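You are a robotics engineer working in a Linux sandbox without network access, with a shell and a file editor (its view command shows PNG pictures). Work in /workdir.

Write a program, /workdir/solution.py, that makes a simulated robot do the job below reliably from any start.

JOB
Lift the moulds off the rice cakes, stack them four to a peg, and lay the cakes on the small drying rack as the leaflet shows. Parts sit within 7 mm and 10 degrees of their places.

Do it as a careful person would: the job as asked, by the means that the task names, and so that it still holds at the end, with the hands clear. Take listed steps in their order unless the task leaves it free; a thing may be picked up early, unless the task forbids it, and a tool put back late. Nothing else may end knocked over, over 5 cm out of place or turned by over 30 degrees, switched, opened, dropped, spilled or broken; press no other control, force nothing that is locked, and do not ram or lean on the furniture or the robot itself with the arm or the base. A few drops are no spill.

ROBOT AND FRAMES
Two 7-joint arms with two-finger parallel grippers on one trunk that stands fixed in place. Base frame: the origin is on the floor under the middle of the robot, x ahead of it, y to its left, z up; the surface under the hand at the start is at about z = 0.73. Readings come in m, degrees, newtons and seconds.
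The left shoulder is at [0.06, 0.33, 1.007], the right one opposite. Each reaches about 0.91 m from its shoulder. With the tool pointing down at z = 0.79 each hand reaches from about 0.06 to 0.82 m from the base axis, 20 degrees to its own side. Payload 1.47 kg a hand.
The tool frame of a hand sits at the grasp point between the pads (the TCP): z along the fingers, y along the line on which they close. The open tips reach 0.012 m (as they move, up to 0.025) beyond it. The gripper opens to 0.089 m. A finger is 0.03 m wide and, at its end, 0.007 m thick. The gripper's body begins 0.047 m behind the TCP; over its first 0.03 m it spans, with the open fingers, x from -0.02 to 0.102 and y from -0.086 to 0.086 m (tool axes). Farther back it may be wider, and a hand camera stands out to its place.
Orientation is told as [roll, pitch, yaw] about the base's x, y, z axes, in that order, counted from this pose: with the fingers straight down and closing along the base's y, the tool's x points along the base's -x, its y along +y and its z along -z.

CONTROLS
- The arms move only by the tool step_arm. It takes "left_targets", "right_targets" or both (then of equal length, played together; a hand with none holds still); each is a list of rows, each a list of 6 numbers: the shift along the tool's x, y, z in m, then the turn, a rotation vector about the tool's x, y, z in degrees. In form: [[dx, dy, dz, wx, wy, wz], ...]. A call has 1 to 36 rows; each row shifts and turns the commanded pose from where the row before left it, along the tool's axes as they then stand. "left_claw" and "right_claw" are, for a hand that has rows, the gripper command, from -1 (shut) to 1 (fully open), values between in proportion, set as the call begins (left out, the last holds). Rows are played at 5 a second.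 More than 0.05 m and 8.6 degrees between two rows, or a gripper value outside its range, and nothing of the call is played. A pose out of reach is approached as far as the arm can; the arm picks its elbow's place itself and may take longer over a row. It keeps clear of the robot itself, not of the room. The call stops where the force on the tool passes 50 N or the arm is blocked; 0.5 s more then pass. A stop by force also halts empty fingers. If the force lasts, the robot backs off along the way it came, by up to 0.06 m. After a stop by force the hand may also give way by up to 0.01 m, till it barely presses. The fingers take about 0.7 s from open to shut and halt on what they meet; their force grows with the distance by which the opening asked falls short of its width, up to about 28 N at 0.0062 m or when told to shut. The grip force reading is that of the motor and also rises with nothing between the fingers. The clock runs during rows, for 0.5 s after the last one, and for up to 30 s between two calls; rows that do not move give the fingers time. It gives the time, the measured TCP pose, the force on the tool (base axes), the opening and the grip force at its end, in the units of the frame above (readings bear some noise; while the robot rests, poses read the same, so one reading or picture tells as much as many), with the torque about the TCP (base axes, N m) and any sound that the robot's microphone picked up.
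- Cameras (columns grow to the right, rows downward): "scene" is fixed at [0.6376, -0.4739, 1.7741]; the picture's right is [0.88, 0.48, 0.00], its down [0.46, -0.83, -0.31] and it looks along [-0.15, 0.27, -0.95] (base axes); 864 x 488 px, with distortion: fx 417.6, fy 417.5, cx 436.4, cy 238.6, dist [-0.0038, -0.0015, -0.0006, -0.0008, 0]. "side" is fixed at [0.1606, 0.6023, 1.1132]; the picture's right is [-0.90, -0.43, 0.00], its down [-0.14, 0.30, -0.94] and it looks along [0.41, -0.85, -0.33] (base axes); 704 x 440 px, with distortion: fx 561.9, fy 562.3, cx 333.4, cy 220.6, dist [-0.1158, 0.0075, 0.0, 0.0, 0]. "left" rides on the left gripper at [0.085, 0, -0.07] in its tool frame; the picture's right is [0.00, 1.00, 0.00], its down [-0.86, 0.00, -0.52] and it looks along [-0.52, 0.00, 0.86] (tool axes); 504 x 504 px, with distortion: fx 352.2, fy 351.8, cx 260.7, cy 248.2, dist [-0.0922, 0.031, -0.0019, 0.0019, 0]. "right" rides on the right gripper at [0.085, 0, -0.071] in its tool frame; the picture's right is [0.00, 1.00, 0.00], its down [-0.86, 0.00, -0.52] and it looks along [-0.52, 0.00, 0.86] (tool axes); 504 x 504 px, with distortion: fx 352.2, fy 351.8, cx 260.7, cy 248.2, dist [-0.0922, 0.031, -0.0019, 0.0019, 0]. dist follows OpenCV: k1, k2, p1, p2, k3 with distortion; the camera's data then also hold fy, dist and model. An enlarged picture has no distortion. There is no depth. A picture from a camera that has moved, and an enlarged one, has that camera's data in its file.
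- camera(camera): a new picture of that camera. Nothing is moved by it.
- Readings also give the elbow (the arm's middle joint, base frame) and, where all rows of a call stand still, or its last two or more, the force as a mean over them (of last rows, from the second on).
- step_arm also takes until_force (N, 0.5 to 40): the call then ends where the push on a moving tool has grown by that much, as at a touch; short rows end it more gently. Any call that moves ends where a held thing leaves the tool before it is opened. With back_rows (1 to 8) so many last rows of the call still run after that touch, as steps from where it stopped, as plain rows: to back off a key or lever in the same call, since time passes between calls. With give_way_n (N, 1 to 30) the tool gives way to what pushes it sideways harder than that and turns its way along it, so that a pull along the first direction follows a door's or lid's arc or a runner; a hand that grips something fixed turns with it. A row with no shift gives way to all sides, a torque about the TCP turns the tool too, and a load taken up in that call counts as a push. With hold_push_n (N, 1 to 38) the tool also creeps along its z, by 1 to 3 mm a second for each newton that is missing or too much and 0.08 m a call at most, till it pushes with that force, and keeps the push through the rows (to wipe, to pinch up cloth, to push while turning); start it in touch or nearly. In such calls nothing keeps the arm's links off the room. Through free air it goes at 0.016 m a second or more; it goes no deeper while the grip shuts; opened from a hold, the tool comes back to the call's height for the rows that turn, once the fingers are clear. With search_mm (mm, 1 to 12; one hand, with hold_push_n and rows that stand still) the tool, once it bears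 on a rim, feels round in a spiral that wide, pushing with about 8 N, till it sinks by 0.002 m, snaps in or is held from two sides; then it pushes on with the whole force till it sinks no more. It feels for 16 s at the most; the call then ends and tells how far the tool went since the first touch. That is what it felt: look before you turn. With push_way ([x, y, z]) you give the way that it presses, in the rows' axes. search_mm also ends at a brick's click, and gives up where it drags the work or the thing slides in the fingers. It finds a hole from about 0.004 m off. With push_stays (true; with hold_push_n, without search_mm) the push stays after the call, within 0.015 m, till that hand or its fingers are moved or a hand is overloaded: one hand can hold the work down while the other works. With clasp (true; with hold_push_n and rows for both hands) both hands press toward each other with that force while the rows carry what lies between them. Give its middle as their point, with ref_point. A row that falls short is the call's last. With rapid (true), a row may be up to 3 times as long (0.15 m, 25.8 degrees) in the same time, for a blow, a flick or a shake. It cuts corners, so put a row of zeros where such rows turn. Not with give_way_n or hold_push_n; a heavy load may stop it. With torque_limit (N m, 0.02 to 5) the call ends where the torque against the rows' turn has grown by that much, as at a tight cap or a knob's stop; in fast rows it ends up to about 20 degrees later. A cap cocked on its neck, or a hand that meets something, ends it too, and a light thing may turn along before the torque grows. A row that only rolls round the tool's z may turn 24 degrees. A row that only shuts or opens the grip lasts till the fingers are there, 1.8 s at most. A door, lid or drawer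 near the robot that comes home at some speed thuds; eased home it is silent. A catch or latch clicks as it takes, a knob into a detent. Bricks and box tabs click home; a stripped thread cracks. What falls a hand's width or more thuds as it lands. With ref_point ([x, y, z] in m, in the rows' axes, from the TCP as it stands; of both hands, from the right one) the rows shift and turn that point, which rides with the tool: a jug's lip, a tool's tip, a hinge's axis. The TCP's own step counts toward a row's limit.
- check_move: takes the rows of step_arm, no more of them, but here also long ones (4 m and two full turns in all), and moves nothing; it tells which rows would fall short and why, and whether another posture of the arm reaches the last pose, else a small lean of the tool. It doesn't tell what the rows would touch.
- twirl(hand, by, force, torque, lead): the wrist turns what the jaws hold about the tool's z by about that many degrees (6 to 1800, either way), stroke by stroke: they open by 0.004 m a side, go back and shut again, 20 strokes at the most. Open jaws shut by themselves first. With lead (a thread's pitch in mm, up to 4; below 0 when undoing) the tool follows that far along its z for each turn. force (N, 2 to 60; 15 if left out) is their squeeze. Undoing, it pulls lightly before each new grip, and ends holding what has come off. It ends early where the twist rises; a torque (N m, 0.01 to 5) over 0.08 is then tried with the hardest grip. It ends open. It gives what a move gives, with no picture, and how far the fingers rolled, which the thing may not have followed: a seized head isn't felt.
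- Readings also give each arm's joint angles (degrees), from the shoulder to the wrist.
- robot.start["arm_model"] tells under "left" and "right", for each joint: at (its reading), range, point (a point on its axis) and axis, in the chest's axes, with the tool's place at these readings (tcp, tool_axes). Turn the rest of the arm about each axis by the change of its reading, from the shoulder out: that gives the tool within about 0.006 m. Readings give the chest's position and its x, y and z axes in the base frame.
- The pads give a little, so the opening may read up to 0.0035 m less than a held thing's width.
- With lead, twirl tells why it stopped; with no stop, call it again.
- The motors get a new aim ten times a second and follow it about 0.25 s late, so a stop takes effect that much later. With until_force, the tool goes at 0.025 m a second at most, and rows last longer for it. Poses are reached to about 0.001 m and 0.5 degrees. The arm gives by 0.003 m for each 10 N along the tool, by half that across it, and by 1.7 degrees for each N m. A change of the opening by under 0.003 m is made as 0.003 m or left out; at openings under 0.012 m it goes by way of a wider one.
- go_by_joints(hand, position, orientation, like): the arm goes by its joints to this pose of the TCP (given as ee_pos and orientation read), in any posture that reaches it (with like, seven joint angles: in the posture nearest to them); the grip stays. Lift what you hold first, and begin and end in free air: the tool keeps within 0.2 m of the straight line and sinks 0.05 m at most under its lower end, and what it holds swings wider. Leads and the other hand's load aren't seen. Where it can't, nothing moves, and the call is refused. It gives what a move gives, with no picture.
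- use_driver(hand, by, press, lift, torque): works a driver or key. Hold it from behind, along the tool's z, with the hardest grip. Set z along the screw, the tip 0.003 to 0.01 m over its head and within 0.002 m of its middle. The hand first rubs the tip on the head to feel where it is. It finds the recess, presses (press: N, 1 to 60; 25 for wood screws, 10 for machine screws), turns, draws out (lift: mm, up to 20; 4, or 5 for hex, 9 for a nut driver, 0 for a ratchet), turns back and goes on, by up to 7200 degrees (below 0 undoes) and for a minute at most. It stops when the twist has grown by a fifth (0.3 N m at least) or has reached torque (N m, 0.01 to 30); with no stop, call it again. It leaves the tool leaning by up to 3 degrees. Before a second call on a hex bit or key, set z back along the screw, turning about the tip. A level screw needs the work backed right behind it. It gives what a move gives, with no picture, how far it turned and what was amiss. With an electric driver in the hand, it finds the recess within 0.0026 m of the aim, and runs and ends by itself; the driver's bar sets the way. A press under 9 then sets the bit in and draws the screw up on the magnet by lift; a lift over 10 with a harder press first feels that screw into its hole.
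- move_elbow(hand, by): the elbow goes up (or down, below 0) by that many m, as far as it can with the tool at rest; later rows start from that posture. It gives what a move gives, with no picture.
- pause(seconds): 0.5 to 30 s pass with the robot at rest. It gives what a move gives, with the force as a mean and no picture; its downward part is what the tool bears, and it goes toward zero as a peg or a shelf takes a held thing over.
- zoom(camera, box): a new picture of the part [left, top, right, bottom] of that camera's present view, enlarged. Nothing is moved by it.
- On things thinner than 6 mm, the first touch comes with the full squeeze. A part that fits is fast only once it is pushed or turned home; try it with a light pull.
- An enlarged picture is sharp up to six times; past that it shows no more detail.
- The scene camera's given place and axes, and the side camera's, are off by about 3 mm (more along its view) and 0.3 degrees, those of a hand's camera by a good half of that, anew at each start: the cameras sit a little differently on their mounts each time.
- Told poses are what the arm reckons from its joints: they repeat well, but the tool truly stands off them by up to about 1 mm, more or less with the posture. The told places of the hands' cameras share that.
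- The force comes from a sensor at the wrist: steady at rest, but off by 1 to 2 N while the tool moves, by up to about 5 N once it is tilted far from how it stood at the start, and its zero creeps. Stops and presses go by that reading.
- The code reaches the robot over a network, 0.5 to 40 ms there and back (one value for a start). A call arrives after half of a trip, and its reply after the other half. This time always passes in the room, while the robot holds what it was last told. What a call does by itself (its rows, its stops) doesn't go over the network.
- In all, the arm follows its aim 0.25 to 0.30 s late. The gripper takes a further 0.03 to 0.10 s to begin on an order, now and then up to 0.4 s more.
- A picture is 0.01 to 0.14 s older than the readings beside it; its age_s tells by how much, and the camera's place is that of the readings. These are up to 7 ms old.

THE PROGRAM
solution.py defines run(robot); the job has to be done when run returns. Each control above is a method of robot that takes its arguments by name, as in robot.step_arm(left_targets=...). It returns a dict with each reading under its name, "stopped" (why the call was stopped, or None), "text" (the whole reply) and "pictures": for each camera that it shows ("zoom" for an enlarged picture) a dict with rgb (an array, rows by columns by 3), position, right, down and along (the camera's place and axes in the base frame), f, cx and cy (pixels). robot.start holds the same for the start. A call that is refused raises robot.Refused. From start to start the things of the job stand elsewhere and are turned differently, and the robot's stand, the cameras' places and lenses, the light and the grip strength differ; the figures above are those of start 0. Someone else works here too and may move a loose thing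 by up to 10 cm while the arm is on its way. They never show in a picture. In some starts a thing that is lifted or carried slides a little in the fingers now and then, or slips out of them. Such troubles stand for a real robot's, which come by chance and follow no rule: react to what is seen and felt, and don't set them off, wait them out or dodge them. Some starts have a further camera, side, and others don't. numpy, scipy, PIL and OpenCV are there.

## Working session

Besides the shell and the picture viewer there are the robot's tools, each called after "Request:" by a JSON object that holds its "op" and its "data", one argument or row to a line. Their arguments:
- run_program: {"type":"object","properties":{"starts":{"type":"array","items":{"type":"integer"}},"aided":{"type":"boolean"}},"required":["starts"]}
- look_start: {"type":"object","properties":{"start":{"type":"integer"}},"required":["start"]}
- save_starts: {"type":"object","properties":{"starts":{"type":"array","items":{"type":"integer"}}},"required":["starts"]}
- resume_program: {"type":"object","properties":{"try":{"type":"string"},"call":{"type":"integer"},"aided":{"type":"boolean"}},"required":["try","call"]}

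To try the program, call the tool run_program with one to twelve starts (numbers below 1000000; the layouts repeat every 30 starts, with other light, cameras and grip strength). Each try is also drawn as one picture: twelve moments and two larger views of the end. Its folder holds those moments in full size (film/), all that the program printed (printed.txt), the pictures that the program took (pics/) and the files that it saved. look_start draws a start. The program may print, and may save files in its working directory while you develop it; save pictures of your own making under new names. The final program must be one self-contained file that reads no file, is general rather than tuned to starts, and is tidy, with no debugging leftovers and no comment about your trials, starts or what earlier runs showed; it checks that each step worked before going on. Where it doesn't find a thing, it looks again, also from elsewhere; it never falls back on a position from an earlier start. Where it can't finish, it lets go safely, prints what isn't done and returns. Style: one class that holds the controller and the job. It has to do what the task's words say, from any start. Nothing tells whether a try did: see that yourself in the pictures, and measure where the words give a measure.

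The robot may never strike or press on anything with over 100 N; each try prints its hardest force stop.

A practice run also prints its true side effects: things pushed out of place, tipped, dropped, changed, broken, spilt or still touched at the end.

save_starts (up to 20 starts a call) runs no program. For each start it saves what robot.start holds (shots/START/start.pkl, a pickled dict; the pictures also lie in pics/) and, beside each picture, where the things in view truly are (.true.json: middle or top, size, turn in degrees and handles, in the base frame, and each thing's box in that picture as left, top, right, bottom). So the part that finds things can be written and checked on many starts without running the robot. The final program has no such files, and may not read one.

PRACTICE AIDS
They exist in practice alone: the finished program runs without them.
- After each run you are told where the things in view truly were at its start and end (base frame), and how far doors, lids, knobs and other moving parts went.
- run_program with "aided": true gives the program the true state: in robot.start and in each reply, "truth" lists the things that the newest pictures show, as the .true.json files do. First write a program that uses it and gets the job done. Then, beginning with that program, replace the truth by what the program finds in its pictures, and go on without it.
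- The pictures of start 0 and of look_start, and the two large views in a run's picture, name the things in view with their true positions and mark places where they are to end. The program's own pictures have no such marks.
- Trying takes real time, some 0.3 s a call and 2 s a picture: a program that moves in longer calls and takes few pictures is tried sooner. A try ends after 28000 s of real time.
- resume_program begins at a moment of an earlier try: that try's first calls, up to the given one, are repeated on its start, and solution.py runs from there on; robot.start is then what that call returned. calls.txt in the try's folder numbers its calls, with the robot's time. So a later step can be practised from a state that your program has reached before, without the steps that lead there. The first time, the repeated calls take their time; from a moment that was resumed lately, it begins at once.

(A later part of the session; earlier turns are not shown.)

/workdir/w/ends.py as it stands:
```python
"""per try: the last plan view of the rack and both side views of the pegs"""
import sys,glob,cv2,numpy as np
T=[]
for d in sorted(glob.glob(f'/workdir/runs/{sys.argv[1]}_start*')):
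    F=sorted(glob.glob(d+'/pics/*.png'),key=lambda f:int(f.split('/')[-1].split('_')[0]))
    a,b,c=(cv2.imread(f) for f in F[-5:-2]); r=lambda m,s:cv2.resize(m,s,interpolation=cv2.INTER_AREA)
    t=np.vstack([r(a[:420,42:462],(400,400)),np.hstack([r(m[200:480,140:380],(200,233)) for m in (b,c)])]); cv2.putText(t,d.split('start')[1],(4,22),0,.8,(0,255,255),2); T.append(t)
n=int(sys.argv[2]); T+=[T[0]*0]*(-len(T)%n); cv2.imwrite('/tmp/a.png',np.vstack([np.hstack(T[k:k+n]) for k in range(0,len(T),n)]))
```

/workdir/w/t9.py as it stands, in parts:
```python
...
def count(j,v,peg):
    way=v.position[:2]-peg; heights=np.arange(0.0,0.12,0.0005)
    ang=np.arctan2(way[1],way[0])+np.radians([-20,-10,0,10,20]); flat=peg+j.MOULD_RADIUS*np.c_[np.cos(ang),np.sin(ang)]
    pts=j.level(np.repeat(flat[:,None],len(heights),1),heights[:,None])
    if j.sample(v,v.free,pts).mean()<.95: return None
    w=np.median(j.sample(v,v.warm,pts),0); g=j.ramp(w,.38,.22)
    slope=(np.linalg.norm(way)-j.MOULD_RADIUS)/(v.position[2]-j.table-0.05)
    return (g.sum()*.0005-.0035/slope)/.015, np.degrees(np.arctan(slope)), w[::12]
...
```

```bash
cd /workdir; cat solution.py
```

```text
"""Stack the ring moulds on the rack's pegs and lay the rice cakes on its mat.

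Lengths are in metres and heights count from the table top. A frame is (x, y, angle in
radians) on the table. A pose is (x, y, z, yaw, tilt) of a tool, with angles in degrees.
"""

from itertools import combinations, product
from types import SimpleNamespace as Record

import cv2
import numpy as np
from scipy.optimize import least_squares, linear_sum_assignment, linprog
from scipy.spatial.transform import Rotation


class RiceCakeJob:
    """Finds the parts by camera and moves them one at a time, in the leaflet's order."""

    TABLE = 0.73
    WORK_MIDDLE, WORK_HALF = np.array([0.55, -0.17]), np.array([0.35, 0.65])
    TRAY_HALF, TRAY_CORNER, TRAY_FLOOR, TRAY_RIM = np.array([0.154, 0.111]), 0.035, 0.003, 0.028

    # The rack's frame has its origin in the middle and its y axis toward the pegs.
    RACK_HALF, RACK_TOP = np.array([0.155, 0.150]), 0.018
    MAT_MIDDLE, MAT_HALF, MAT_TOP = np.array([0.0, -0.034]), np.array([0.143, 0.104]), 0.014
    PEGS, PEG_TOP, PEG_TOP_RADIUS = np.array([[-0.070, 0.110], [0.070, 0.110]]), 0.092, 0.0197

    # The leaflet: moulds in pairs, then the cakes row by row, beginning at the pegs.
    MOULDS_PER_PEG = 4
    ROWS = {"black": 0.0345, "pink": -0.0345, "white": -0.104}
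    COLUMNS = (-0.1045, -0.035, 0.035, 0.1045)
    KINDS = ("mould", *ROWS)

    # How far off its slot a cake may seem after it has been laid there once, twice and more often.
    TOLERANCES = (0.0035, 0.0045, 0.0055)

    # Jaw openings: wide to approach, tight as asked, held as reached, loose to let go.
    MOULD = Record(radius=0.0295, height=0.015, wide=0.071, tight=0.054, held=0.0585, loose=0.066,
                   tip_gap=0.0025, guard=6.0, tilt_cost=4.0, bands=(0.0255, 0.0305, 0.037))
    CAKE = Record(radius=0.025, height=0.018, wide=0.064, tight=0.043, held=0.043, loose=0.056,
                  tip_gap=0.0008, guard=3.0, tilt_cost=25.0, bands=(0.012, 0.025, 0.035))
    MOULD_WALL = 0.003

    FULL_OPENING, PALM, CAMERA = 0.089, 0.047, np.array([0.085, 0.0, -0.070])
    CARRY_HEIGHT, CLOSE_LOOK, BLOB_HEIGHT = 0.130, 0.026, 0.020
    YAWS = np.arange(30.0, 331.0, 7.5)
    TILTS = np.array([0.0, 4.0, 8.0, 12.0, 16.0, -4.0, -8.0, -12.0, -16.0])
    SHALLOWER_GRIPS = (0.0, 0.004, 0.008)
    MAX_HELD_TILT, MAX_HELD_ROLL = 25.0, 5.0
    MAX_ROUNDS, MAX_TRANSFERS, MAX_CLEARINGS, MAX_FAILED_PICKS = 4, 60, 8, 5

    # Which parts show in which tint, and the contrast (lower quartile, mean) their outlines need there.
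    TINTED = {("dyed", "black"), ("dyed", "pink"), ("white", "pink"), ("white", "white"), ("mould", "mould")}
    CONTRASTS = {"dyed": (-1.0, 0.4), "white": (0.27, 0.4), "mould": (0.27, 0.6)}
    TABLE_CAST = (0.18, -0.12)
    FIT_ERROR = np.array([0.003, 0.003, 0.003, 2.5, 2.5])
    MOUNT_SPREAD = np.array([0.0018, 0.0018, 0.0032, 0.003, 0.003, 0.003])

    CIRCLE = np.array([(np.cos(a), np.sin(a)) for a in np.radians(np.arange(0, 360, 6))])
    SCATTER = np.random.default_rng(0).normal(size=(1000, 5))

    def __init__(self, robot):
        self.robot, self.reading = robot, robot.start
        self.arms = [self.new_arm(name) for name in ("left", "right")]
        self.active = self.held = self.rack = self.weave = self.wall = None
        self.trays, self.borders, self.parts, self.casts = [], [], [], {}
        self.failed_picks, self.transfers, self.clearings = [], 0, dict.fromkeys(self.KINDS, 0)
        self.working, self.written_off = False, {}
        self.stacks = [0] * len(self.PEGS)
        self.slots = [Record(kind="mould", local=local, peg=peg, level=level,
                             base=self.RACK_TOP + level * self.MOULD.height)
                      for level in range(self.MOULDS_PER_PEG) for peg, local in enumerate(self.PEGS)]
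        self.slots += [Record(kind=kind, local=np.array([x, y]), base=self.MAT_TOP, tries=0)
                       for kind, y in self.ROWS.items() for x in self.COLUMNS]

    # ------------------------------------------------------------------ geometry

    @staticmethod
    def to_local(frame, points):
        cos, sin = np.cos(frame[2]), np.sin(frame[2])
        return (points[..., :2] - frame[:2]) @ np.array([[cos, -sin], [sin, cos]])

    @staticmethod
    def to_base(frame, points):
        cos, sin = np.cos(frame[2]), np.sin(frame[2])
        return points @ np.array([[cos, sin], [-sin, cos]]) + frame[:2]

    @staticmethod
    def outside(points, half, corner=0.0):
        """Signed distance from a centred rectangle with rounded corners."""
        beyond = np.abs(points) - half + corner
        return np.linalg.norm(np.maximum(beyond, 0), axis=-1) + np.minimum(beyond.max(-1), 0) - corner

    @staticmethod
    def apart(first, second):
        return np.linalg.norm(first[..., :2] - second[..., :2], axis=-1)

    @staticmethod
    def grid(half, step):
        counts = np.round(np.asarray(half) / step).astype(int)
        return np.dstack(np.meshgrid(*(np.arange(-n, n + 1) * step for n in counts)))

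    @staticmethod
    def ramp(values, zero, one):
        return np.clip((values - zero) / (one - zero), 0, 1)

    def at_height(self, places, height):
        return np.concatenate([places, np.zeros_like(places[..., :1]) + self.TABLE + height], -1)

    def shape(self, kind):
        return self.MOULD if kind == "mould" else self.CAKE

    def on_rack(self, place):
        return self.outside(self.to_local(self.rack, place), self.RACK_HALF) < 0

    def in_tray(self, tray, place):
        return self.outside(self.to_local(tray, place), self.TRAY_HALF) < 0

    def middle(self, spot, shape):
        return self.at_height(spot.place, spot.base + shape.height / 2)

    def support(self, places, cakes=()):
        """Height of the surface at places, counting the given cakes."""
        on_mat = self.outside(self.to_local(self.rack, places) - self.MAT_MIDDLE, self.MAT_HALF) < 0
        heights = [self.on_rack(places) * np.where(on_mat, self.MAT_TOP, self.RACK_TOP)]
        for tray in self.trays:
            inward = -self.outside(self.to_local(tray, places), self.TRAY_HALF, self.TRAY_CORNER)
            heights.append(np.interp(inward, (0, 0.009, 0.028), (self.TRAY_RIM, self.TRAY_RIM, self.TRAY_FLOOR), 0))
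        heights += [(self.apart(places, cake.place) < self.CAKE.radius) * (cake.base + self.CAKE.height)
                    for cake in cakes]
        return np.max(heights, 0)

    def rest(self, place, cakes):
        """Height and slope of the lowest plane on which a cake can lie at a place."""
        spokes = np.vstack([radius * self.CIRCLE[::5] for radius in (0.006, 0.013, 0.020)])
        plane = linprog((1, 0, 0), -np.c_[np.ones(len(spokes)), spokes], -self.support(place + spokes, cakes),
                        bounds=(None, None)).x
        return round(plane[0], 5), plane[1:]

    @staticmethod
    def sloped_axes(slopes):
        return Rotation.from_rotvec(slopes @ [[0, -1, 0], [1, 0, 0]]).as_matrix().swapaxes(-1, -2)

    # ------------------------------------------------------------------ arm control

    def new_arm(self, name):
        model = self.reading["arm_model"][name]
        joints = np.array(model["point"])
        hand = np.array(model["tcp"]) - joints[4]
        length = hand @ np.array(model["tool_axes"])[:, 2]
        arm = Record(name=name, shoulder=joints[0] + self.reading["chest position"],
                     stretch=np.linalg.norm(joints[3] - joints[0]) + np.linalg.norm(joints[4] - joints[3]),
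                     hand_length=length, wrist_offset=np.sqrt(hand @ hand - length ** 2), mount=np.zeros(6),
                     fit_errors=[])
        place, _ = self.measured(arm)
        # The yaw is kept unwrapped, so that a turn never runs into the last joint's stop.
        yaw = self.bearing(arm, place) + 180 + model["axis"][6][2] * model["at"][6]
        arm.pose = np.r_[place, yaw, 0.0]
        self.resync(arm)
        return arm

    def read(self, arm, what):
        return self.reading[f"{arm.name}_{what}"]

    def measured(self, arm):
        turn = Rotation.from_euler("xyz", self.read(arm, "orientation"), degrees=True)
        return np.array(self.read(arm, "ee_pos")), turn.as_matrix() * [-1, 1, -1]

    def resync(self, arm):
        place, arm.axes = self.measured(arm)
        _, tilt, yaw = self.read(arm, "orientation")
        arm.pose = np.r_[place, yaw + 360 * round((arm.pose[3] - yaw) / 360), tilt]

    @staticmethod
    def bearing(arm, place):
        way = place[..., :2] - arm.shoulder[:2]
        return np.degrees(np.arctan2(way[..., 1], way[..., 0]))

    @staticmethod
    def tool_axes(yaw, tilt):
        angles = np.stack(np.broadcast_arrays(tilt, yaw), -1)
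        turn = Rotation.from_euler("yz", angles.reshape(-1, 2), degrees=True)
        return turn.as_matrix().reshape(angles.shape[:-1] + (3, 3)) * [-1, 1, -1]

    def tool_poses(self, point, offset, yaw, tilt):
        """Poses that bring the given offset in the tool's frame to a point."""
        places = point - (self.tool_axes(yaw, tilt) @ offset[..., None])[..., 0]
        return np.stack(np.broadcast_arrays(*np.moveaxis(places, -1, 0), yaw, tilt), -1)

    def raised(self, poses, by=None):
        """The poses moved up by a distance, or else to the carrying height."""
        poses = np.array(poses)
        poses[..., 2] = np.maximum(poses[..., 2], self.TABLE + self.CARRY_HEIGHT) if by is None else poses[..., 2] + by
        return poses

    def move(self, arm, *goals, opening=None, guard=None, step=0.04):
        """Go straight from goal to goal; tell whether the last one was reached."""
        poses, start = [], arm.pose
        for goal in goals:
            way = goal - start
            rows = max(np.linalg.norm(way[:3]) / step, np.hypot(*way[3:]) / 8)
            shares = np.r_[0.4, np.ones(int(rows + 0.2)), 0.4]
            poses += list(start + np.outer(np.cumsum(shares) / shares.sum(), way))
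            start = goal
        poses.append(start)
        options = {"until_force": guard} if guard else {}
        if opening:
            options[f"{arm.name}_claw"] = 2 * opening / self.FULL_OPENING - 1
        for first in range(0, len(poses), 36):
            rows = []
            for pose in poses[first:first + 36]:
                axes = self.tool_axes(*pose[3:])
                turn = Rotation.from_matrix(arm.axes.T @ axes).as_rotvec(degrees=True)
                rows.append(np.r_[(pose[:3] - arm.pose[:3]) @ arm.axes, turn].round(7).tolist())
                arm.pose, arm.axes = pose, axes
            self.reading = self.robot.step_arm(**{f"{arm.name}_targets": rows}, **options)
            place, axes = self.measured(arm)
            twist = np.degrees(Rotation.from_matrix(axes.T @ arm.axes).magnitude())
            if self.reading["stopped"] or np.linalg.norm(place - arm.pose[:3]) > 0.005 or twist > 2:
                self.resync(arm)
                return False
        return True

    def set_jaws(self, arm, opening):
        """Open or close the jaws, and see that they have come to rest."""
        self.move(arm, arm.pose, opening=opening)
        for _ in range(4):
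            width, force = self.read(arm, "grip_width"), self.read(arm, "grasp_force")
            self.reading = self.robot.pause(seconds=0.5)
            if abs(self.read(arm, "grip_width") - width) < 0.0005 and abs(self.read(arm, "grasp_force") - force) < 2.5:
                return

    def rise(self, arm):
        """Leave straight upward, slowly at first."""
        if arm.pose[2] < self.TABLE + self.CLOSE_LOOK + 0.02:
            if not self.move(arm, self.raised(arm.pose, self.CLOSE_LOOK), step=0.008):
                return False
        return arm.pose[2] > self.TABLE + self.CARRY_HEIGHT - 0.005 or self.move(arm, self.raised(arm.pose))

    def raise_elbow(self, arm):
        try:
            self.reading = self.robot.move_elbow(hand=arm.name, by=0.4)
        except self.robot.Refused:
            return
        self.resync(arm)

    def travel(self, arm, goal, opening=None):
        """Go to a pose above everything on the table, with the other arm out of the way."""
        if self.active not in (None, arm.name):
            self.park(next(other for other in self.arms if other is not arm))
        self.active = arm.name
        for _ in range(3):
            if self.rise(arm):
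                if abs(self.read(arm, "joint angles")[2]) > 35 and not self.held:
                    self.raise_elbow(arm)
                if self.move(arm, *self.detour(arm.pose, goal), goal, opening=opening):
                    return True
            if self.held and self.reading["stopped"]:
                return False
            self.raise_elbow(arm)
        return False

    def detour(self, start, goal):
        """A waypoint nearer the robot, if the straight way would pass close to the leaflet."""
        path = np.linspace(start, goal, 15)
        room = self.headroom(path)
        if room.min() > min(room[0], room[-1], 0.01) - 0.003:
            return []
        return [path[room.argmin()] + [room.min() - 0.04, 0, 0, 0, 0]]

    def park(self, arm):
        left, right = self.trays
        place = np.array([0.45, left[1] + 0.35] if arm.name == "left" else [min(right[0] - 0.1, 0.42), right[1]])
        yaw = self.bearing(arm, place)
        self.active = None
        self.travel(arm, np.r_[self.at_height(place, 0.28), np.clip(arm.pose[3], yaw + 50, yaw + 310), 0])
        self.active = None

    # ------------------------------------------------------------------ room for the hand

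    @staticmethod
    def tip(opening):
        """How far the fingertips reach beyond the tool's origin."""
        return 0.0255 - 2.97 * (opening - 0.0227) ** 2

    def finger_points(self, opening):
        half, tip = opening / 2, self.tip(opening)
        pad = [(x, half + y, tip - z) for x in np.linspace(-0.015, 0.015, 5)
               for y in (0, 0.007) for z in (0, 0.012, 0.025, 0.04)]
        back = [(x, half + 0.0135, tip - z) for x in (-0.009, 0, 0.009) for z in (0.008, 0.02, 0.035)]
        return np.array(pad + back)

    def hand_points(self, opening):
        link = [(x, opening / 2 + 0.02 + 0.028 * share, self.tip(opening) - 0.045 - 0.033 * share)
                for x in (-0.012, 0.012) for share in np.linspace(0, 1, 4)]
        palm = [(x, y, -self.PALM) for x in (-0.02, 0.005, 0.03) for y in (0, 0.018, 0.036, 0.052)]
        camera = [(x, 0.016, z) for x, z in ((0.07, -0.078), (0.09, -0.065), (0.11, -0.09), (-0.055, -0.08))]
        wrist = [(x, y, -0.25) for x, y in ((-0.06, 0), (0, 0.06), (0.06, 0))]
        side = np.vstack([self.finger_points(opening), link, palm, camera, wrist])
        return np.vstack([side, side * [1, -1, 1]])

    def carried(self, poses, points):
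        return poses[..., None, :3] + points @ self.tool_axes(poses[..., 3], poses[..., 4]).swapaxes(-1, -2)

    def clearance(self, poses, opening, spot):
        """Least gap from the hand to the trays, the rack and the parts around a spot."""
< truncated lines 307-979 >
...art(new.place, old.place) > 0.008:
                vars(old).update(vars(new))
        for part in sorted(gone, key=lambda part: -part.base):
            if not self.covered(part):
                self.forget([part])

    def forget(self, parts):
        self.parts = [part for part in self.parts if not any(part is other for other in parts)]

    def mould_edges(self, view, middles, axes, gap, tint=None):
        """How well moulds, given by their middles and axes, fit the picture's edges and their tinted top rims."""
        middles, spokes = middles[:, None], self.CIRCLE @ axes[..., :2, :]
        up = axes[..., 2:, :] * self.MOULD.height / 2
        outer, inner = self.MOULD.radius, self.MOULD.radius - self.MOULD_WALL
        facing = ((view.position - middles - outer * spokes) * spokes).sum(-1, keepdims=True) > 0
        strength = sum(self.edge_strength(view, middles + end + radius * spokes, gap * spokes)
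                       for radius, end in ((outer, up), (inner, up), (np.where(facing, outer, inner), -up)))
        if tint is not None:
            rim = self.sample(view, tint, middles + up + (outer + inner) / 2 * spokes)
            for radius, side in ((outer, 1), (inner, -1)):
                beside = middles + side * np.where(facing, -up, up) + (radius + side * (gap + 0.0005)) * spokes
                strength += ((rim - self.sample(view, tint, beside)) * self.sample(view, view.free, beside)).mean(-1)
        return strength

    def measure_held_mould(self, view):
        """Find where the mould sits between the fingers, and the tool's tilt that levels it."""
        def strength(tries, gap):
            middles = view.tcp + tries[:, :3] @ view.tool.T
            return self.mould_edges(view, middles, self.held_axes(view, tries[:, 3:]), gap, tint)

        held, tint = self.held, self.tints(view)["mould"]
        expected = np.r_[held.offset, held.tilt, held.roll]
        best, _ = max((self.fit_edges(strength, expected + (0, 0, 0, turn, 0), (0.003, 0.001, 0.003, 6, 5))
                       for turn in (0, -16, 16, -32, 32)), key=lambda fit: fit[1])
        # A freshly taken mould usually sits as it was gripped, so the typical difference is the camera's error.
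        if held.fresh:
            held.arm.fit_errors.append(np.clip(best - expected, -self.FIT_ERROR, self.FIT_ERROR))
        held.offset, held.tilt, held.roll, held.fresh = best[:3], best[3], best[4], False
        self.hide_held(view)
        # Across the line of sight the peg is seen with the same error, which then cancels.
        error, sight = np.median(held.arm.fit_errors, 0), held.offset - self.CAMERA
        held.offset, held.tilt = held.offset - sight * (error[:3] @ sight) / (sight @ sight), held.tilt - error[3]

    def still_held(self, view):
        """Tell by the grip's force, and for a soft cake by its colour and grain too."""
        force = self.read(self.held.arm, "grasp_force")
        if self.held.kind == "mould":
            return force > 3 and self.read(self.held.arm, "grip_width") > self.MOULD.tight + 0.0015
        middle = view.tcp + view.tool @ self.held.offset
        place, base = middle[:2], middle[2] - self.TABLE - self.CAKE.height / 2
        top = self.at_height(place + self.grid((0.013, 0.013), 0.001), base + self.CAKE.height)
        grain = np.median(self.sample(view, np.abs(view.light - self.blur(view.light, 5)), top))
        return force > 1.0 or (grain > 0.025 and self.cake_kind(view, place, base) == self.held.kind)

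    # ------------------------------------------------------------------ moving a part

    def approach(self, route):
        """Come down on a part in stages, looking at each; tell whether the fingers are around it."""
        arm, part, pose = route.arm, route.part, route.pose
        self.travel(arm, self.raised(pose), part.shape.wide)
        part.doubt = np.inf
        for lift, step in ((self.CLOSE_LOOK, 0.012), (0.0, 0.004)):
            self.update_parts(self.look(arm))
            pose = self.tool_poses(self.middle(part, part.shape), route.offset, *pose[3:])
            gone = not any(other is part for other in self.parts)
            awkward = part.askew and (route.slot or abs(arm.axes[:2, 1] @ part.slope) > 0.25)
            if (gone or awkward or self.apart(pose, arm.pose) > 0.015
                    or self.clearance(pose, part.shape.wide, part) < -0.001):
                return False
            if self.descend(arm, self.raised(pose, lift), self.CAKE.guard, step) > 0.004:
                return False
        return True

    def descend(self, arm, pose, guard, step):
        """Go straight down to a pose, allowing for the arm's sag and stopping at a touch; return the height left."""
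        aim = pose + np.r_[arm.pose[:3] - self.measured(arm)[0], 0, 0]
        self.move(arm, np.r_[aim[:2], arm.pose[2], aim[3:]], aim, guard=guard, step=step)
        return self.measured(arm)[0][2] - pose[2]

    def pick(self, route):
        """Take a part and lift it; tell whether it has come along."""
        arm, part = route.arm, route.part
        if not self.approach(route):
            return False
        self.set_jaws(arm, part.shape.tight)
        self.forget(self.in_the_way(part.place, part.shape) if part.askew else [part])
        self.held = Record(arm=arm, kind=part.kind, shape=part.shape, offset=route.offset, tilt=route.pose[4],
                           roll=0.0, fresh=True)
        self.rise(arm)
        return self.check_load() is not None

    def put_pose(self, spot):
        """The best pose that holds the carried part level at a spot, if there is one."""
        held = self.held
        if self.blocked(spot, held.shape):
            return None
        poses, cost = self.stances(held.arm, spot, held.shape, held.shape.loose,
                                   np.array([held.tilt]), held.offset[None])
        cost = cost[0] + np.abs(poses[0, :, 3] - held.arm.pose[3]) / 60
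        return poses[0, cost.argmin()] if np.isfinite(cost.min()) else None

    def skewed(self):
        """Whether the carried part has turned too far in the fingers to be put in its slot."""
        return abs(self.held.tilt) > self.MAX_HELD_TILT or abs(self.held.roll) > self.MAX_HELD_ROLL

    def held_pose(self, spot, yaw):
        return self.tool_poses(self.middle(spot, self.held.shape), self.held.offset, yaw, self.held.tilt)

    def check_load(self):
        """Look at the carried part; return the view past it, or None if it has slipped out."""
        view = self.look(self.held.arm)
        if not self.still_held(view):
            self.held = None
            return None
        if self.held.kind == "mould":
            self.measure_held_mould(view)
        else:
            self.hide_held(view)
        return view

    def lower(self, pose, slack=0.012):
        """Lower the carried part by feel, and let go if it has arrived."""
        arm, shape = self.held.arm, self.held.shape
        if self.descend(arm, pose, shape.guard, 0.004) > slack:
            return False
        self.set_jaws(arm, shape.loose)
        self.held = None
        self.rise(arm)
        return True

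    def deliver(self, slot):
        """Bring the carried part to its slot, following the rack if it has been moved."""
        arm, wary = self.held.arm, True
        for _ in range(8):
            pose = self.put_pose(self.spot(slot))
            if pose is None or self.skewed():
                return False
            arrived = self.travel(arm, self.raised(pose))
            view = self.check_load()
            if view is None:
                return False
            if not arrived:
                continue
            if not self.track_rack(view) and wary:
                wary = not self.rack_stayed()
                continue
            spot = self.spot(slot)
            if slot.kind == "mould":
                spot.place = self.locate_peg(view, spot.place)
            self.update_parts(view)
            pose = self.held_pose(spot, pose[3])
            if self.put_pose(spot) is None or self.skewed() or abs(pose[4] - arm.pose[4]) > 4:
                continue
            if slot.kind == "mould":
                pose[2] = max(pose[2] - 0.001, self.TABLE + self.PEG_TOP - self.PALM + 0.0015)
            else:
                self.descend(arm, self.raised(pose, self.CLOSE_LOOK), self.CAKE.guard, 0.012)
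                view = self.check_load()
                if view is None:
                    return False
                if not self.track_rack(view) and wary:
                    wary = False
                    continue
            if self.lower(pose):
                return True
        return False

    def spare_spots(self):
        """Free spots in the trays, and for a mould on the mat, those in reach of both arms first."""
        cells = self.grid((0.08, 0.04), 0.02).reshape(-1, 2)
        frames = self.trays + [self.mat_frame()] * (self.held.kind == "mould")
        places = [place for frame in frames for place in self.to_base(frame, cells)
                  if not self.in_the_way(place, Record(radius=0.045))]
        places.sort(key=lambda place: max(self.apart(place, arm.shoulder) for arm in self.arms))
        return [Record(place=place, base=self.support(place)) for place in places]

    def set_aside(self):
        """Put the carried part down on a free spot, or at worst on whatever is under it."""
        arm = self.held.arm
        self.held.tilt = np.clip(self.held.tilt, -16, 16)
        for _ in range(4):
            spot, pose = next(((spot, pose) for spot in self.spare_spots()
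                               if (pose := self.put_pose(spot)) is not None), (None, None))
            if spot is None:
                break
            arrived = self.travel(arm, self.raised(pose))
            view = self.check_load()
            if view is None:
                return
            self.held.tilt = pose[4]
            self.update_parts(view)
            if arrived and not self.blocked(spot, self.held.shape) and self.lower(pose, 0.025):
                break
        if self.held:
            self.lower(self.held_pose(Record(place=arm.pose[:2], base=0.0), arm.pose[3]), np.inf)
        self.update_parts(self.look(arm))

    def transfer(self, route):
        """Move one part and see where it has ended."""
        if not self.pick(route):
            self.failed_picks.append(route.pose)
            if len(self.failures(route.part)) > 1:
                self.forget(self.in_the_way(route.part.place, route.part.shape))
            self.survey(route.part.place)
        elif route.slot and self.deliver(route.slot):
            self.confirm(route.arm, route.slot)
        elif self.held:
            self.set_aside()

    def confirm(self, arm, slot):
        """See whether the part that was just let go sits in its slot."""
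        if slot.kind == "mould":
            self.stacks[slot.peg] += 1
            self.count_moulds(slot.peg)
            return
        slot.tries += 1
        if self.track_rack(view := self.look(arm)):
            self.update_parts(view)
        else:
            self.survey_rack()

    # ------------------------------------------------------------------ the job

    def search(self, kind):
        """Look around, farther and farther, until every part of a kind is accounted for."""
        hand = next((arm for arm in self.arms if arm.name == self.active), self.arms[1]).pose[:2]
        middles = sorted((frame[:2] for frame in (self.rack, *self.trays)), key=lambda place: self.apart(place, hand))
        steps = [(self.scan, hand)] + [(self.survey, place) for place in middles]
        steps += [(self.count_moulds, peg) for peg in range(len(self.PEGS)) if kind == "mould"]
        steps += [(self.scan, place + way)
                  for way in ((-0.17, 0), (0.15, 0), (0, 0.17), (0, -0.1)) for place in middles]
        for step, target in steps:
            if self.missing(kind):
                step(target)

    def inspect(self):
        """Measure everything on the rack afresh."""
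        self.survey_rack()
        for peg in range(len(self.PEGS)):
            self.count_moulds(peg)
        for part in self.parts:
            part.doubt = np.inf
        for side in (-0.07, 0.07):
            view = self.look_over(self.to_base(self.rack, self.MAT_MIDDLE + (side, 0)), 0.24)
            if view and self.track_rack(view):
                self.update_parts(view)

    def prepare(self):
        """Find the trays, the rack and the parts; failing that, try again with the arms moved aside."""
        cameras = [camera for camera in ("scene", "side") if camera in self.robot.start["pictures"]]
        for places in ((), ((0.42, 0.50), (0.30, -0.50)), ((0.36, 0.25), (0.36, -0.25))):
            for arm, place in zip(self.arms, np.array(places)):
                self.move(arm, np.r_[self.at_height(place, 0.28), arm.pose[3], 0])
            for camera in cameras:
                if (self.find_layout(self.view(camera, self.robot.camera(camera=camera)["pictures"][camera]))
                        and all(self.survey_tray(*side) for side in enumerate(self.arms)) and self.survey_rack()):
                    return True
        return False

    def next_route(self):
        """The next transfer in the leaflet's order, after a search for parts that are missing."""
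        for kind in self.KINDS:
            if self.sought(kind):
                self.search(kind)
                self.written_off[kind] = self.missing(kind)
            if self.open_slots(kind) and self.loose_parts(kind):
                if route := self.plan(kind):
                    return route
                if self.clearings[kind] < self.MAX_CLEARINGS and (route := self.plan_clearing(kind)):
                    self.clearings[kind] += 1
                    return route
        return None

    def work(self):
        """Do the job, inspect it, and mend what is wanting."""
        self.working = True
        for _ in range(self.MAX_ROUNDS):
            self.written_off = {}
            while self.transfers < self.MAX_TRANSFERS and (route := self.next_route()):
                self.transfers += 1
                self.transfer(route)
            self.inspect()
            if not any(map(self.open_slots, self.KINDS)):
                return

    def finish(self):
        if self.held:
            self.set_aside()
        for arm in self.arms:
            if arm.name == self.active:
                self.park(arm)

    def run(self):
        for stage in (lambda: self.prepare() and self.work(), self.finish):
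            try:
                stage()
            except self.robot.Refused as refusal:
                print(f"The robot refused a call: {refusal}")
        undone = [f"{len(self.open_slots(kind))} {kind}" for kind in self.KINDS if self.open_slots(kind)]
        print("Not in place: " + ", ".join(undone) if undone else "All moulds are stacked and all cakes laid out.")


def run(robot):
    RiceCakeJob(robot).run()
```

```bash
cd /workdir; python w/ends.py 026 4; python -c "
import cv2; print(cv2.imread('/tmp/a.png').shape)"; cat runs/026_start127/printed.txt; head -30 runs/026_start127/calls.txt; ls runs/026_start127/film; ls runs/026_start127/pics | wc -l
```

```text
(1899, 1600, 3)
All moulds are stacked and all cakes laid out.
1 0.1 s camera
2 3.7 s step_arm
3 3.7 s camera
4 7.1 s step_arm
5 7.1 s camera
6 11.9 s step_arm
7 11.9 s camera
8 18.8 s move_elbow
9 22.1 s step_arm
10 23.2 s move_elbow
11 25.6 s step_arm
12 25.6 s camera
13 26.8 s move_elbow
14 30.0 s step_arm
15 30.0 s camera
16 31.1 s move_elbow
17 36.1 s step_arm
18 36.1 s camera
19 42.4 s move_elbow
20 45.2 s step_arm
21 45.2 s camera
22 49.4 s move_elbow
23 52.1 s step_arm
24 52.1 s camera
25 57.0 s step_arm
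26 57.0 s camera
27 60.0 s step_arm
28 61.4 s step_arm
29 62.4 s pause
30 64.2 s step_arm
00_0s.png
01_42s.png
02_71s.png
03_111s.png
04_147s.png
05_215s.png
06_267s.png
07_376s.png
08_465s.png
09_643s.png
10_751s.png
11_865s.png
280
```

View /tmp/a.png

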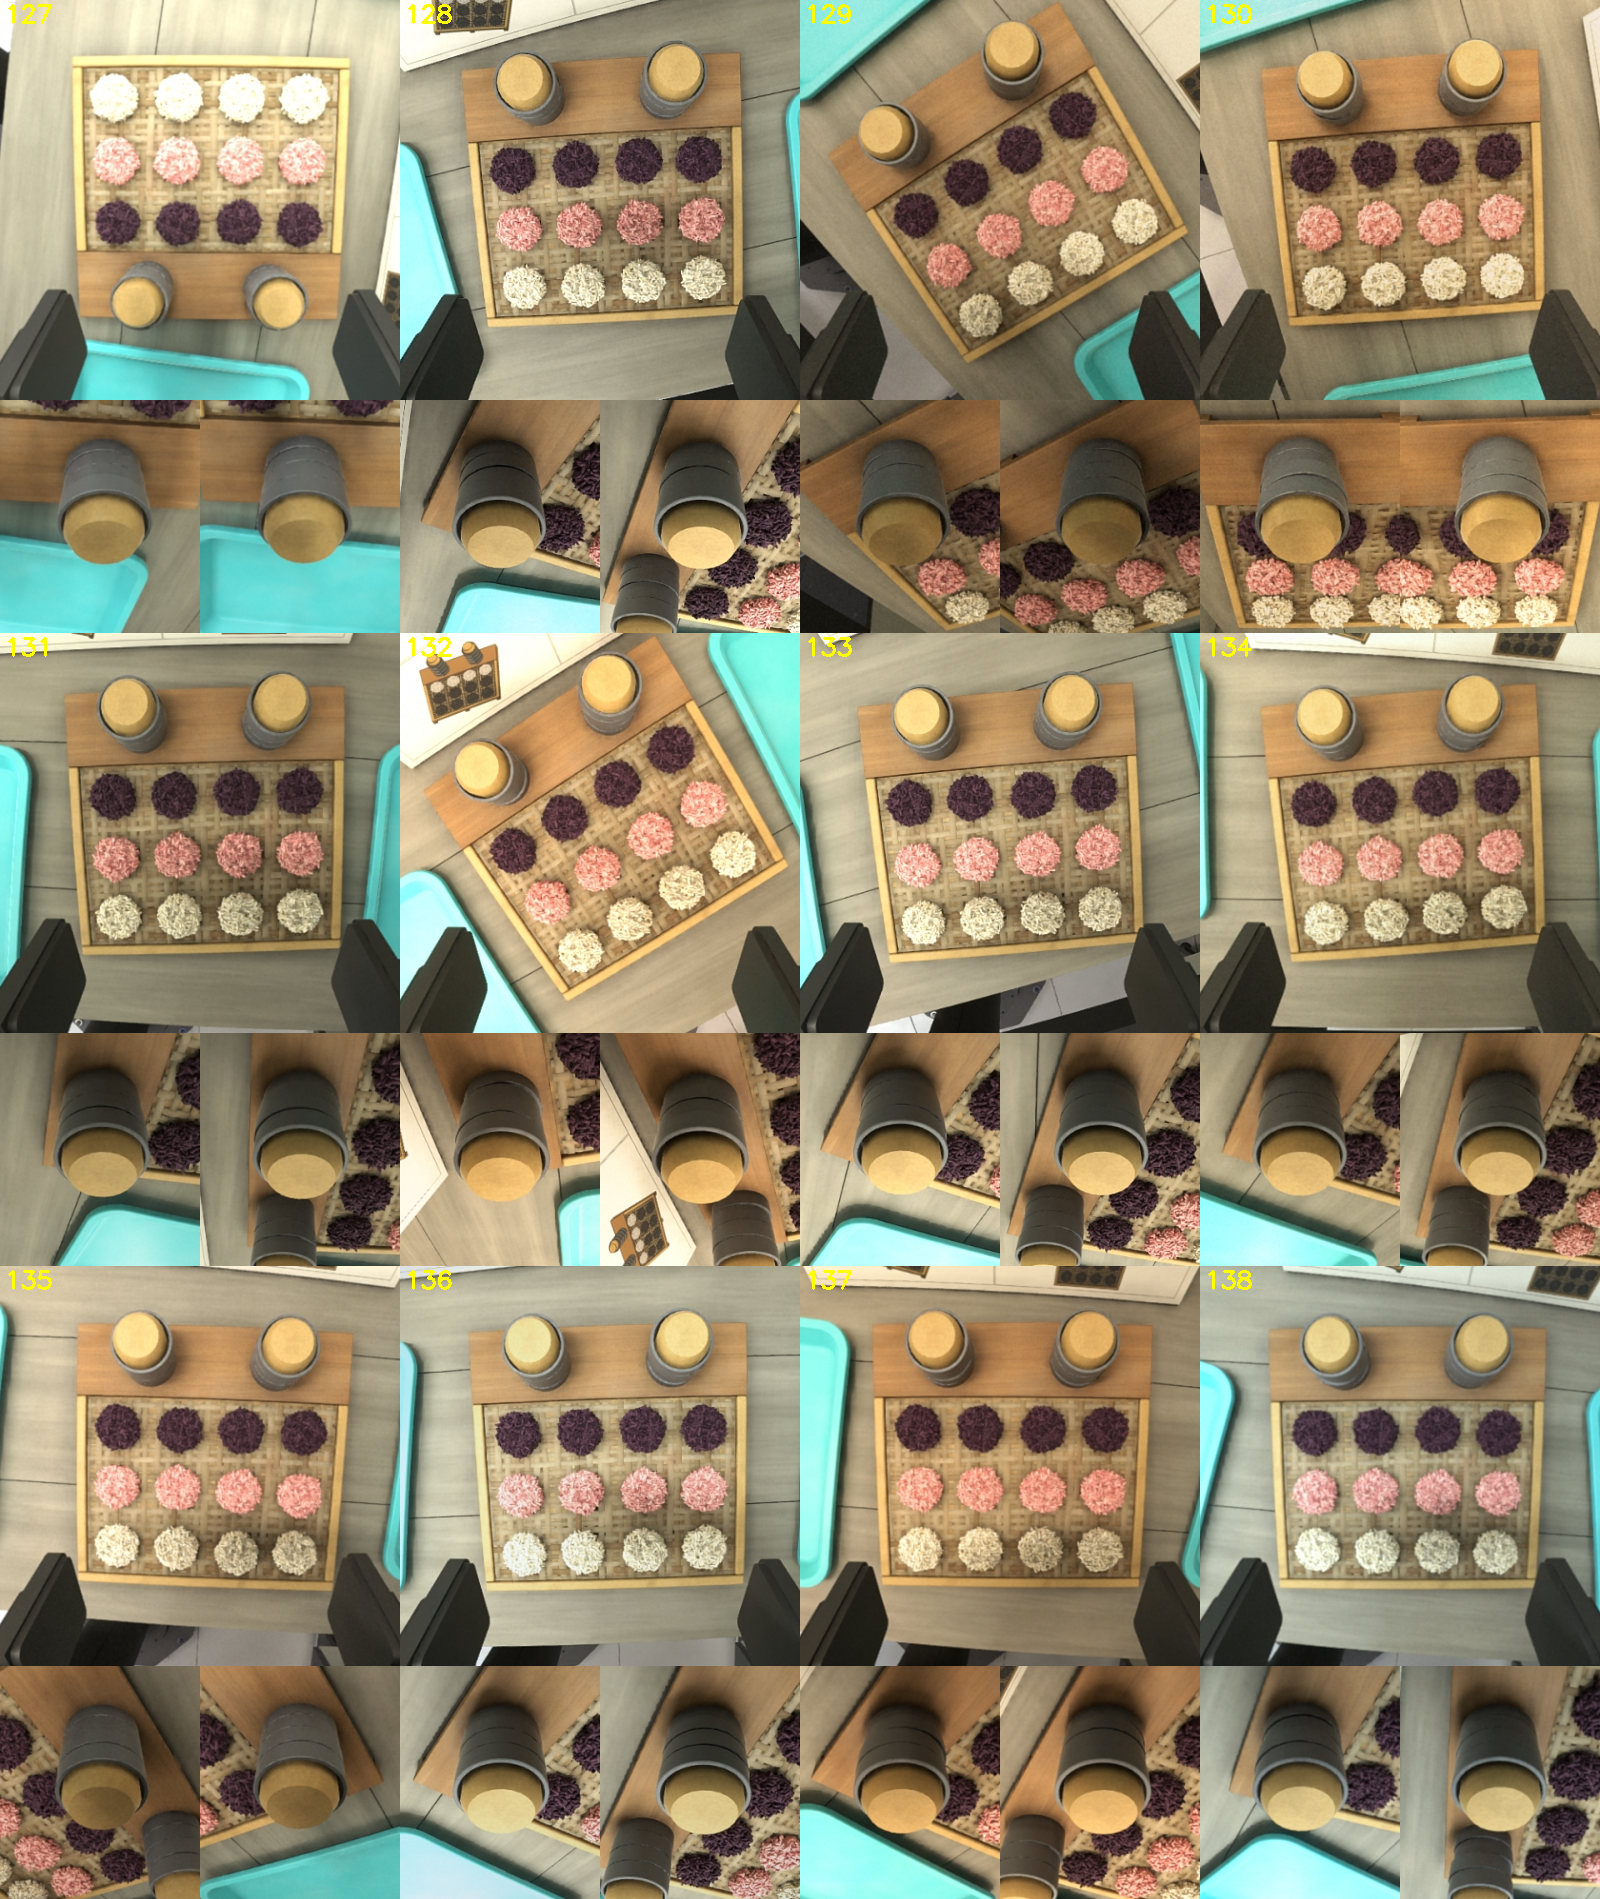

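```bash
cd /workdir; cat > w/seq.py <<'E'
"""print each try's calls as a compact string, split at the jaw changes"""
import sys,glob
for d in sorted(glob.glob(f'/workdir/runs/{sys.argv[1]}_start*')):
    L=[l.split() for l in open(d+'/calls.txt')]
    s=''.join({'camera':'c','step_arm':'s','pause':'P','move_elbow':'e'}.get(l[3],'?') for l in L if len(l)>3)
    print(d.split('/')[-1],len(s),'jaw changes',len([i for i in range(len(s)) if s[i]=='P' and s[i-1]!='P']),'double pauses',s.count('PP'))
    if len(sys.argv)>2 and d.endswith(tuple(sys.argv[2:])):
        i0=0
        for i in range(len(s)):
            if s[i]=='P' and (i+1==len(s) or s[i+1]!='P'):
                print('   ',i0+1,i+1,L[i][1],s[i0:i+1]); i0=i+1
        print('   ',i0+1,len(s),s[i0:])
E
python w/seq.py 026 127 129; ls runs/026_start127/pics | head -20; grep -c . runs/026_start127/calls.txt; grep -v -E ' (camera|step_arm|pause|move_elbow)$' runs/026_start*/calls.txt | head
```

```text
026_start127 468 jaw changes 42 double pauses 2
    1 29 62.4 cscscscesescescescescescscssP
    30 37 82.2 sscscssP
    38 50 107.2 sescsescscssP
    51 58 128.5 sscscssP
    59 70 152.8 ssscescscssP
    71 78 171.9 sscscssP
    79 90 193.2 sscsescscssP
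    91 98 213.7 sscscssP
    99 110 237.6 ssscescscssP
    111 118 255.3 sscscssP
    119 130 276.9 sscsescscssP
    131 138 297.0 sscscssP
    139 149 321.1 ssscscscssP
    150 157 338.7 sscscssP
    158 167 355.9 sscscscssP
    168 175 374.2 sscscssP
    176 185 390.5 sscscscssP
    186 195 405.7 sscscscssP
    196 206 423.6 sscescscssP
    207 216 439.2 sscscscssP
    217 229 461.9 sscsescscssPP
    230 239 478.5 sscscscssP
    240 250 497.0 sscscscssPP
    251 260 513.3 sscscscssP
    261 270 530.9 sscscscssP
    271 280 546.7 sscscscssP
    281 290 564.9 sscscscssP
    291 300 581.4 sscscscssP
    301 311 602.9 sscsscscssP
    312 321 618.7 sscscscssP
    322 331 635.8 sscscscssP
    332 341 652.6 sscscscssP
    342 353 675.5 sscsescscssP
    354 363 690.9 sscscscssP
    364 373 707.7 sscscscssP
    374 383 723.8 sscscscssP
    384 394 745.1 sscsscscssP
    395 404 761.4 sscscscssP
    405 414 779.1 sscscscssP
    415 424 795.5 sscscscssP
    425 444 827.5 sscscscscscscscscssP
    445 454 842.4 sscscscssP
    455 468 sscscscscscscs
026_start128 424 jaw changes 40 double pauses 2
026_start129 449 jaw changes 42 double pauses 0
    1 26 59.4 cscscscsscscescescescscssP
    27 34 78.7 sscscssP
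    35 46 96.7 sescescscssP
    47 54 116.0 sscscssP
    55 65 134.6 sescscscssP
    66 79 169.1 sscscssscscssP
    80 89 190.8 sscscscssP
    90 97 210.1 sscscssP
    98 107 227.9 sscscscssP
    108 115 247.9 sscscssP
    116 125 265.6 sscscscssP
    126 133 284.3 sscscssP
    134 143 302.3 sscscscssP
    144 151 322.1 sscscssP
    152 161 346.5 sscscscssP
    162 169 363.1 sscscssP
    170 179 379.8 sscscscssP
    180 187 397.8 sscscssP
    188 197 415.4 sscscscssP
    198 207 431.2 sscscscssP
    208 217 448.3 sscscscssP
    218 227 464.1 sscscscssP
    228 237 481.1 sscscscssP
    238 247 496.8 sscscscssP
    248 257 513.6 sscscscssP
    258 267 528.8 sscscscssP
    268 277 545.5 sscscscssP
    278 287 560.7 sscscscssP
    288 304 591.2 sscscscsscscscssP
    305 314 606.9 sscscscssP
    315 324 625.1 sscscscssP
    325 334 641.1 sscscscssP
    335 344 658.3 sscscscssP
    345 354 674.4 sscscscssP
    355 364 692.0 sscscscssP
    365 374 708.5 sscscscssP
    375 384 724.4 sscscscssP
    385 394 740.0 sscscscssP
    395 404 756.9 sscscscssP
    405 414 773.1 sscscscssP
    415 424 789.3 sscscscssP
    425 434 804.7 sscscscssP
    435 449 sscscscescscscs
026_start130 434 jaw changes 40 double pauses 1
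026_start131 442 jaw changes 42 double pauses 4
026_start132 420 jaw changes 40 double pauses 1
026_start133 418 jaw changes 40 double pauses 0
026_start134 438 jaw changes 40 double pauses 0
026_start135 422 jaw changes 40 double pauses 0
026_start136 424 jaw changes 40 double pauses 1
026_start137 429 jaw changes 40 double pauses 1
026_start138 425 jaw changes 40 double pauses 2
000_left.json
000_left.png
000_right.json
000_right.png
000_scene.json
000_scene.png
000_side.json
000_side.png
001_scene.json
001_scene.png
003_left.json
003_left.png
006_left.json
006_left.png
008_left.json
008_left.png
015_right.json
015_right.png
018_right.json
018_right.png
468
```

```bash
cd /workdir; python w/seq.py 026 130 131 134 137 | grep -v -E ' (sscscssP|sscscscssP)$'; cat w/mm.py; ls runs/026_start127/pics/*.png | tail -32 | xargs -n1 basename | tr '\n' ' '
```

```text
026_start127 468 jaw changes 42 double pauses 2
026_start128 424 jaw changes 40 double pauses 2
026_start129 449 jaw changes 42 double pauses 0
026_start130 434 jaw changes 40 double pauses 1
    1 25 60.3 cscscscsscescscescscscssP
    34 46 102.3 ssescescscssP
    55 66 143.1 sescescscssP
    75 86 182.7 sescescscssP
    95 106 222.5 sescescscssP
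    115 126 260.6 sescescscssP
    135 146 299.8 sescescscssP
    155 166 338.4 sescescscssP
    175 186 375.6 sescescscssP
    197 207 409.0 sscescscssP
    218 228 443.4 sscescscssP
    239 249 478.7 sscescscssP
    360 370 684.9 sscscscssPP
    421 434 sscscscscscscs
026_start131 442 jaw changes 42 double pauses 4
    1 26 60.7 cscscscsescscscescescscssP
    53 63 141.1 ssscscscssP
    282 294 564.8 sscsescscssPP
    305 316 605.0 sscsscscssPP
    327 337 640.0 sscscscssPP
    348 358 674.6 sscscscssPP
    429 442 sscscscscscscs
026_start132 420 jaw changes 40 double pauses 1
026_start133 418 jaw changes 40 double pauses 0
026_start134 438 jaw changes 40 double pauses 0
    1 25 58.3 cscscscsscescscescscscssP
    34 45 100.9 sescescscssP
    54 65 142.1 sescescscssP
    74 85 182.7 sescescscssP
    94 105 221.6 sescescscssP
    114 125 260.6 sescescscssP
    134 145 297.9 sescescscssP
    154 165 336.4 sescescscssP
    174 185 372.8 sescescscssP
    196 206 406.8 sscescscssP
    217 227 441.0 sscescscssP
    238 248 476.4 sscescscssP
    259 269 509.7 sscescscssP
    280 290 544.8 sscescscssP
    301 311 579.5 sscescscssP
    322 332 613.2 sscescscssP
    343 353 646.8 sscescscssP
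    424 438 sscescscscscscs
026_start135 422 jaw changes 40 double pauses 0
026_start136 424 jaw changes 40 double pauses 1
026_start137 429 jaw changes 40 double pauses 1
    1 27 60.4 cscscscsescescscescescscssP
    36 47 102.7 sscsescscssP
    56 66 147.1 ssscscscssP
    185 195 399.9 sscsscscssP
    216 230 454.7 sscscscsscscssP
    231 241 474.8 sscsscscssP
    312 322 609.0 sscsscscssP
    373 383 711.5 sscsscscssP
    394 405 746.8 sscescscssPP
    416 429 sscscscscscscs
026_start138 425 jaw changes 40 double pauses 2
import sys,cv2,numpy as np
# usage: mm.py out cols scale files...
out,cols,sc=sys.argv[1],int(sys.argv[2]),float(sys.argv[3])
ims=[]
for f in sys.argv[4:]:
    m=cv2.imread(f); m=cv2.resize(m,None,fx=sc,fy=sc,interpolation=cv2.INTER_AREA if sc<1 else cv2.INTER_CUBIC); cv2.putText(m,f.split('/')[-1][:-4],(4,14),0,.5,(0,255,255),1); ims.append(m)
H=max(m.shape[0] for m in ims);W=max(m.shape[1] for m in ims)
o=np.zeros((H*((len(ims)+cols-1)//cols),W*cols,3),np.uint8)
for k,m in enumerate(ims): o[k//cols*H:k//cols*H+m.shape[0],k%cols*W:k%cols*W+m.shape[1]]=m
cv2.imwrite(out,o)
422_left.png 425_left.png 427_left.png 433_left.png 436_right.png 438_right.png 444_right.png 447_right.png 449_right.png 455_right.png 457_right.png 459_right.png 465_right.png 467_right.png 469_right.png 476_right.png 478_right.png 480_right.png 482_right.png 484_right.png 486_right.png 488_right.png 490_right.png 496_right.png 498_right.png 501_right.png 507_right.png 509_right.png 511_right.png 513_right.png 515_right.png 517_right.png 
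```

```bash
cd /workdir; cat > w/pc.py <<'E'
"""pictures of the camera calls in a range: pc.py run_dir first last"""
import sys,glob
d=sys.argv[1]; a,b=map(int,sys.argv[2:4])
C=[int(l.split()[0]) for l in open(d+'/calls.txt') if l.split()[3:4]==['camera']]
F=sorted((f for f in glob.glob(d+'/pics/*.png') if not f.split('/')[-1].startswith('000')),key=lambda f:int(f.split('/')[-1].split('_')[0]))
assert len(C)==len(F),(len(C),len(F))
print(' '.join(f for c,f in zip(C,F) if a<=c<=b))
E
python w/mm.py /tmp/a.png 5 0.62 $(python w/pc.py runs/026_start127 405 468) && python w/mm.py /tmp/b.png 5 0.62 $(python w/pc.py runs/026_start129 55 90) $(python w/pc.py runs/026_start129 278 315) && echo ok
```

```text
ok
```

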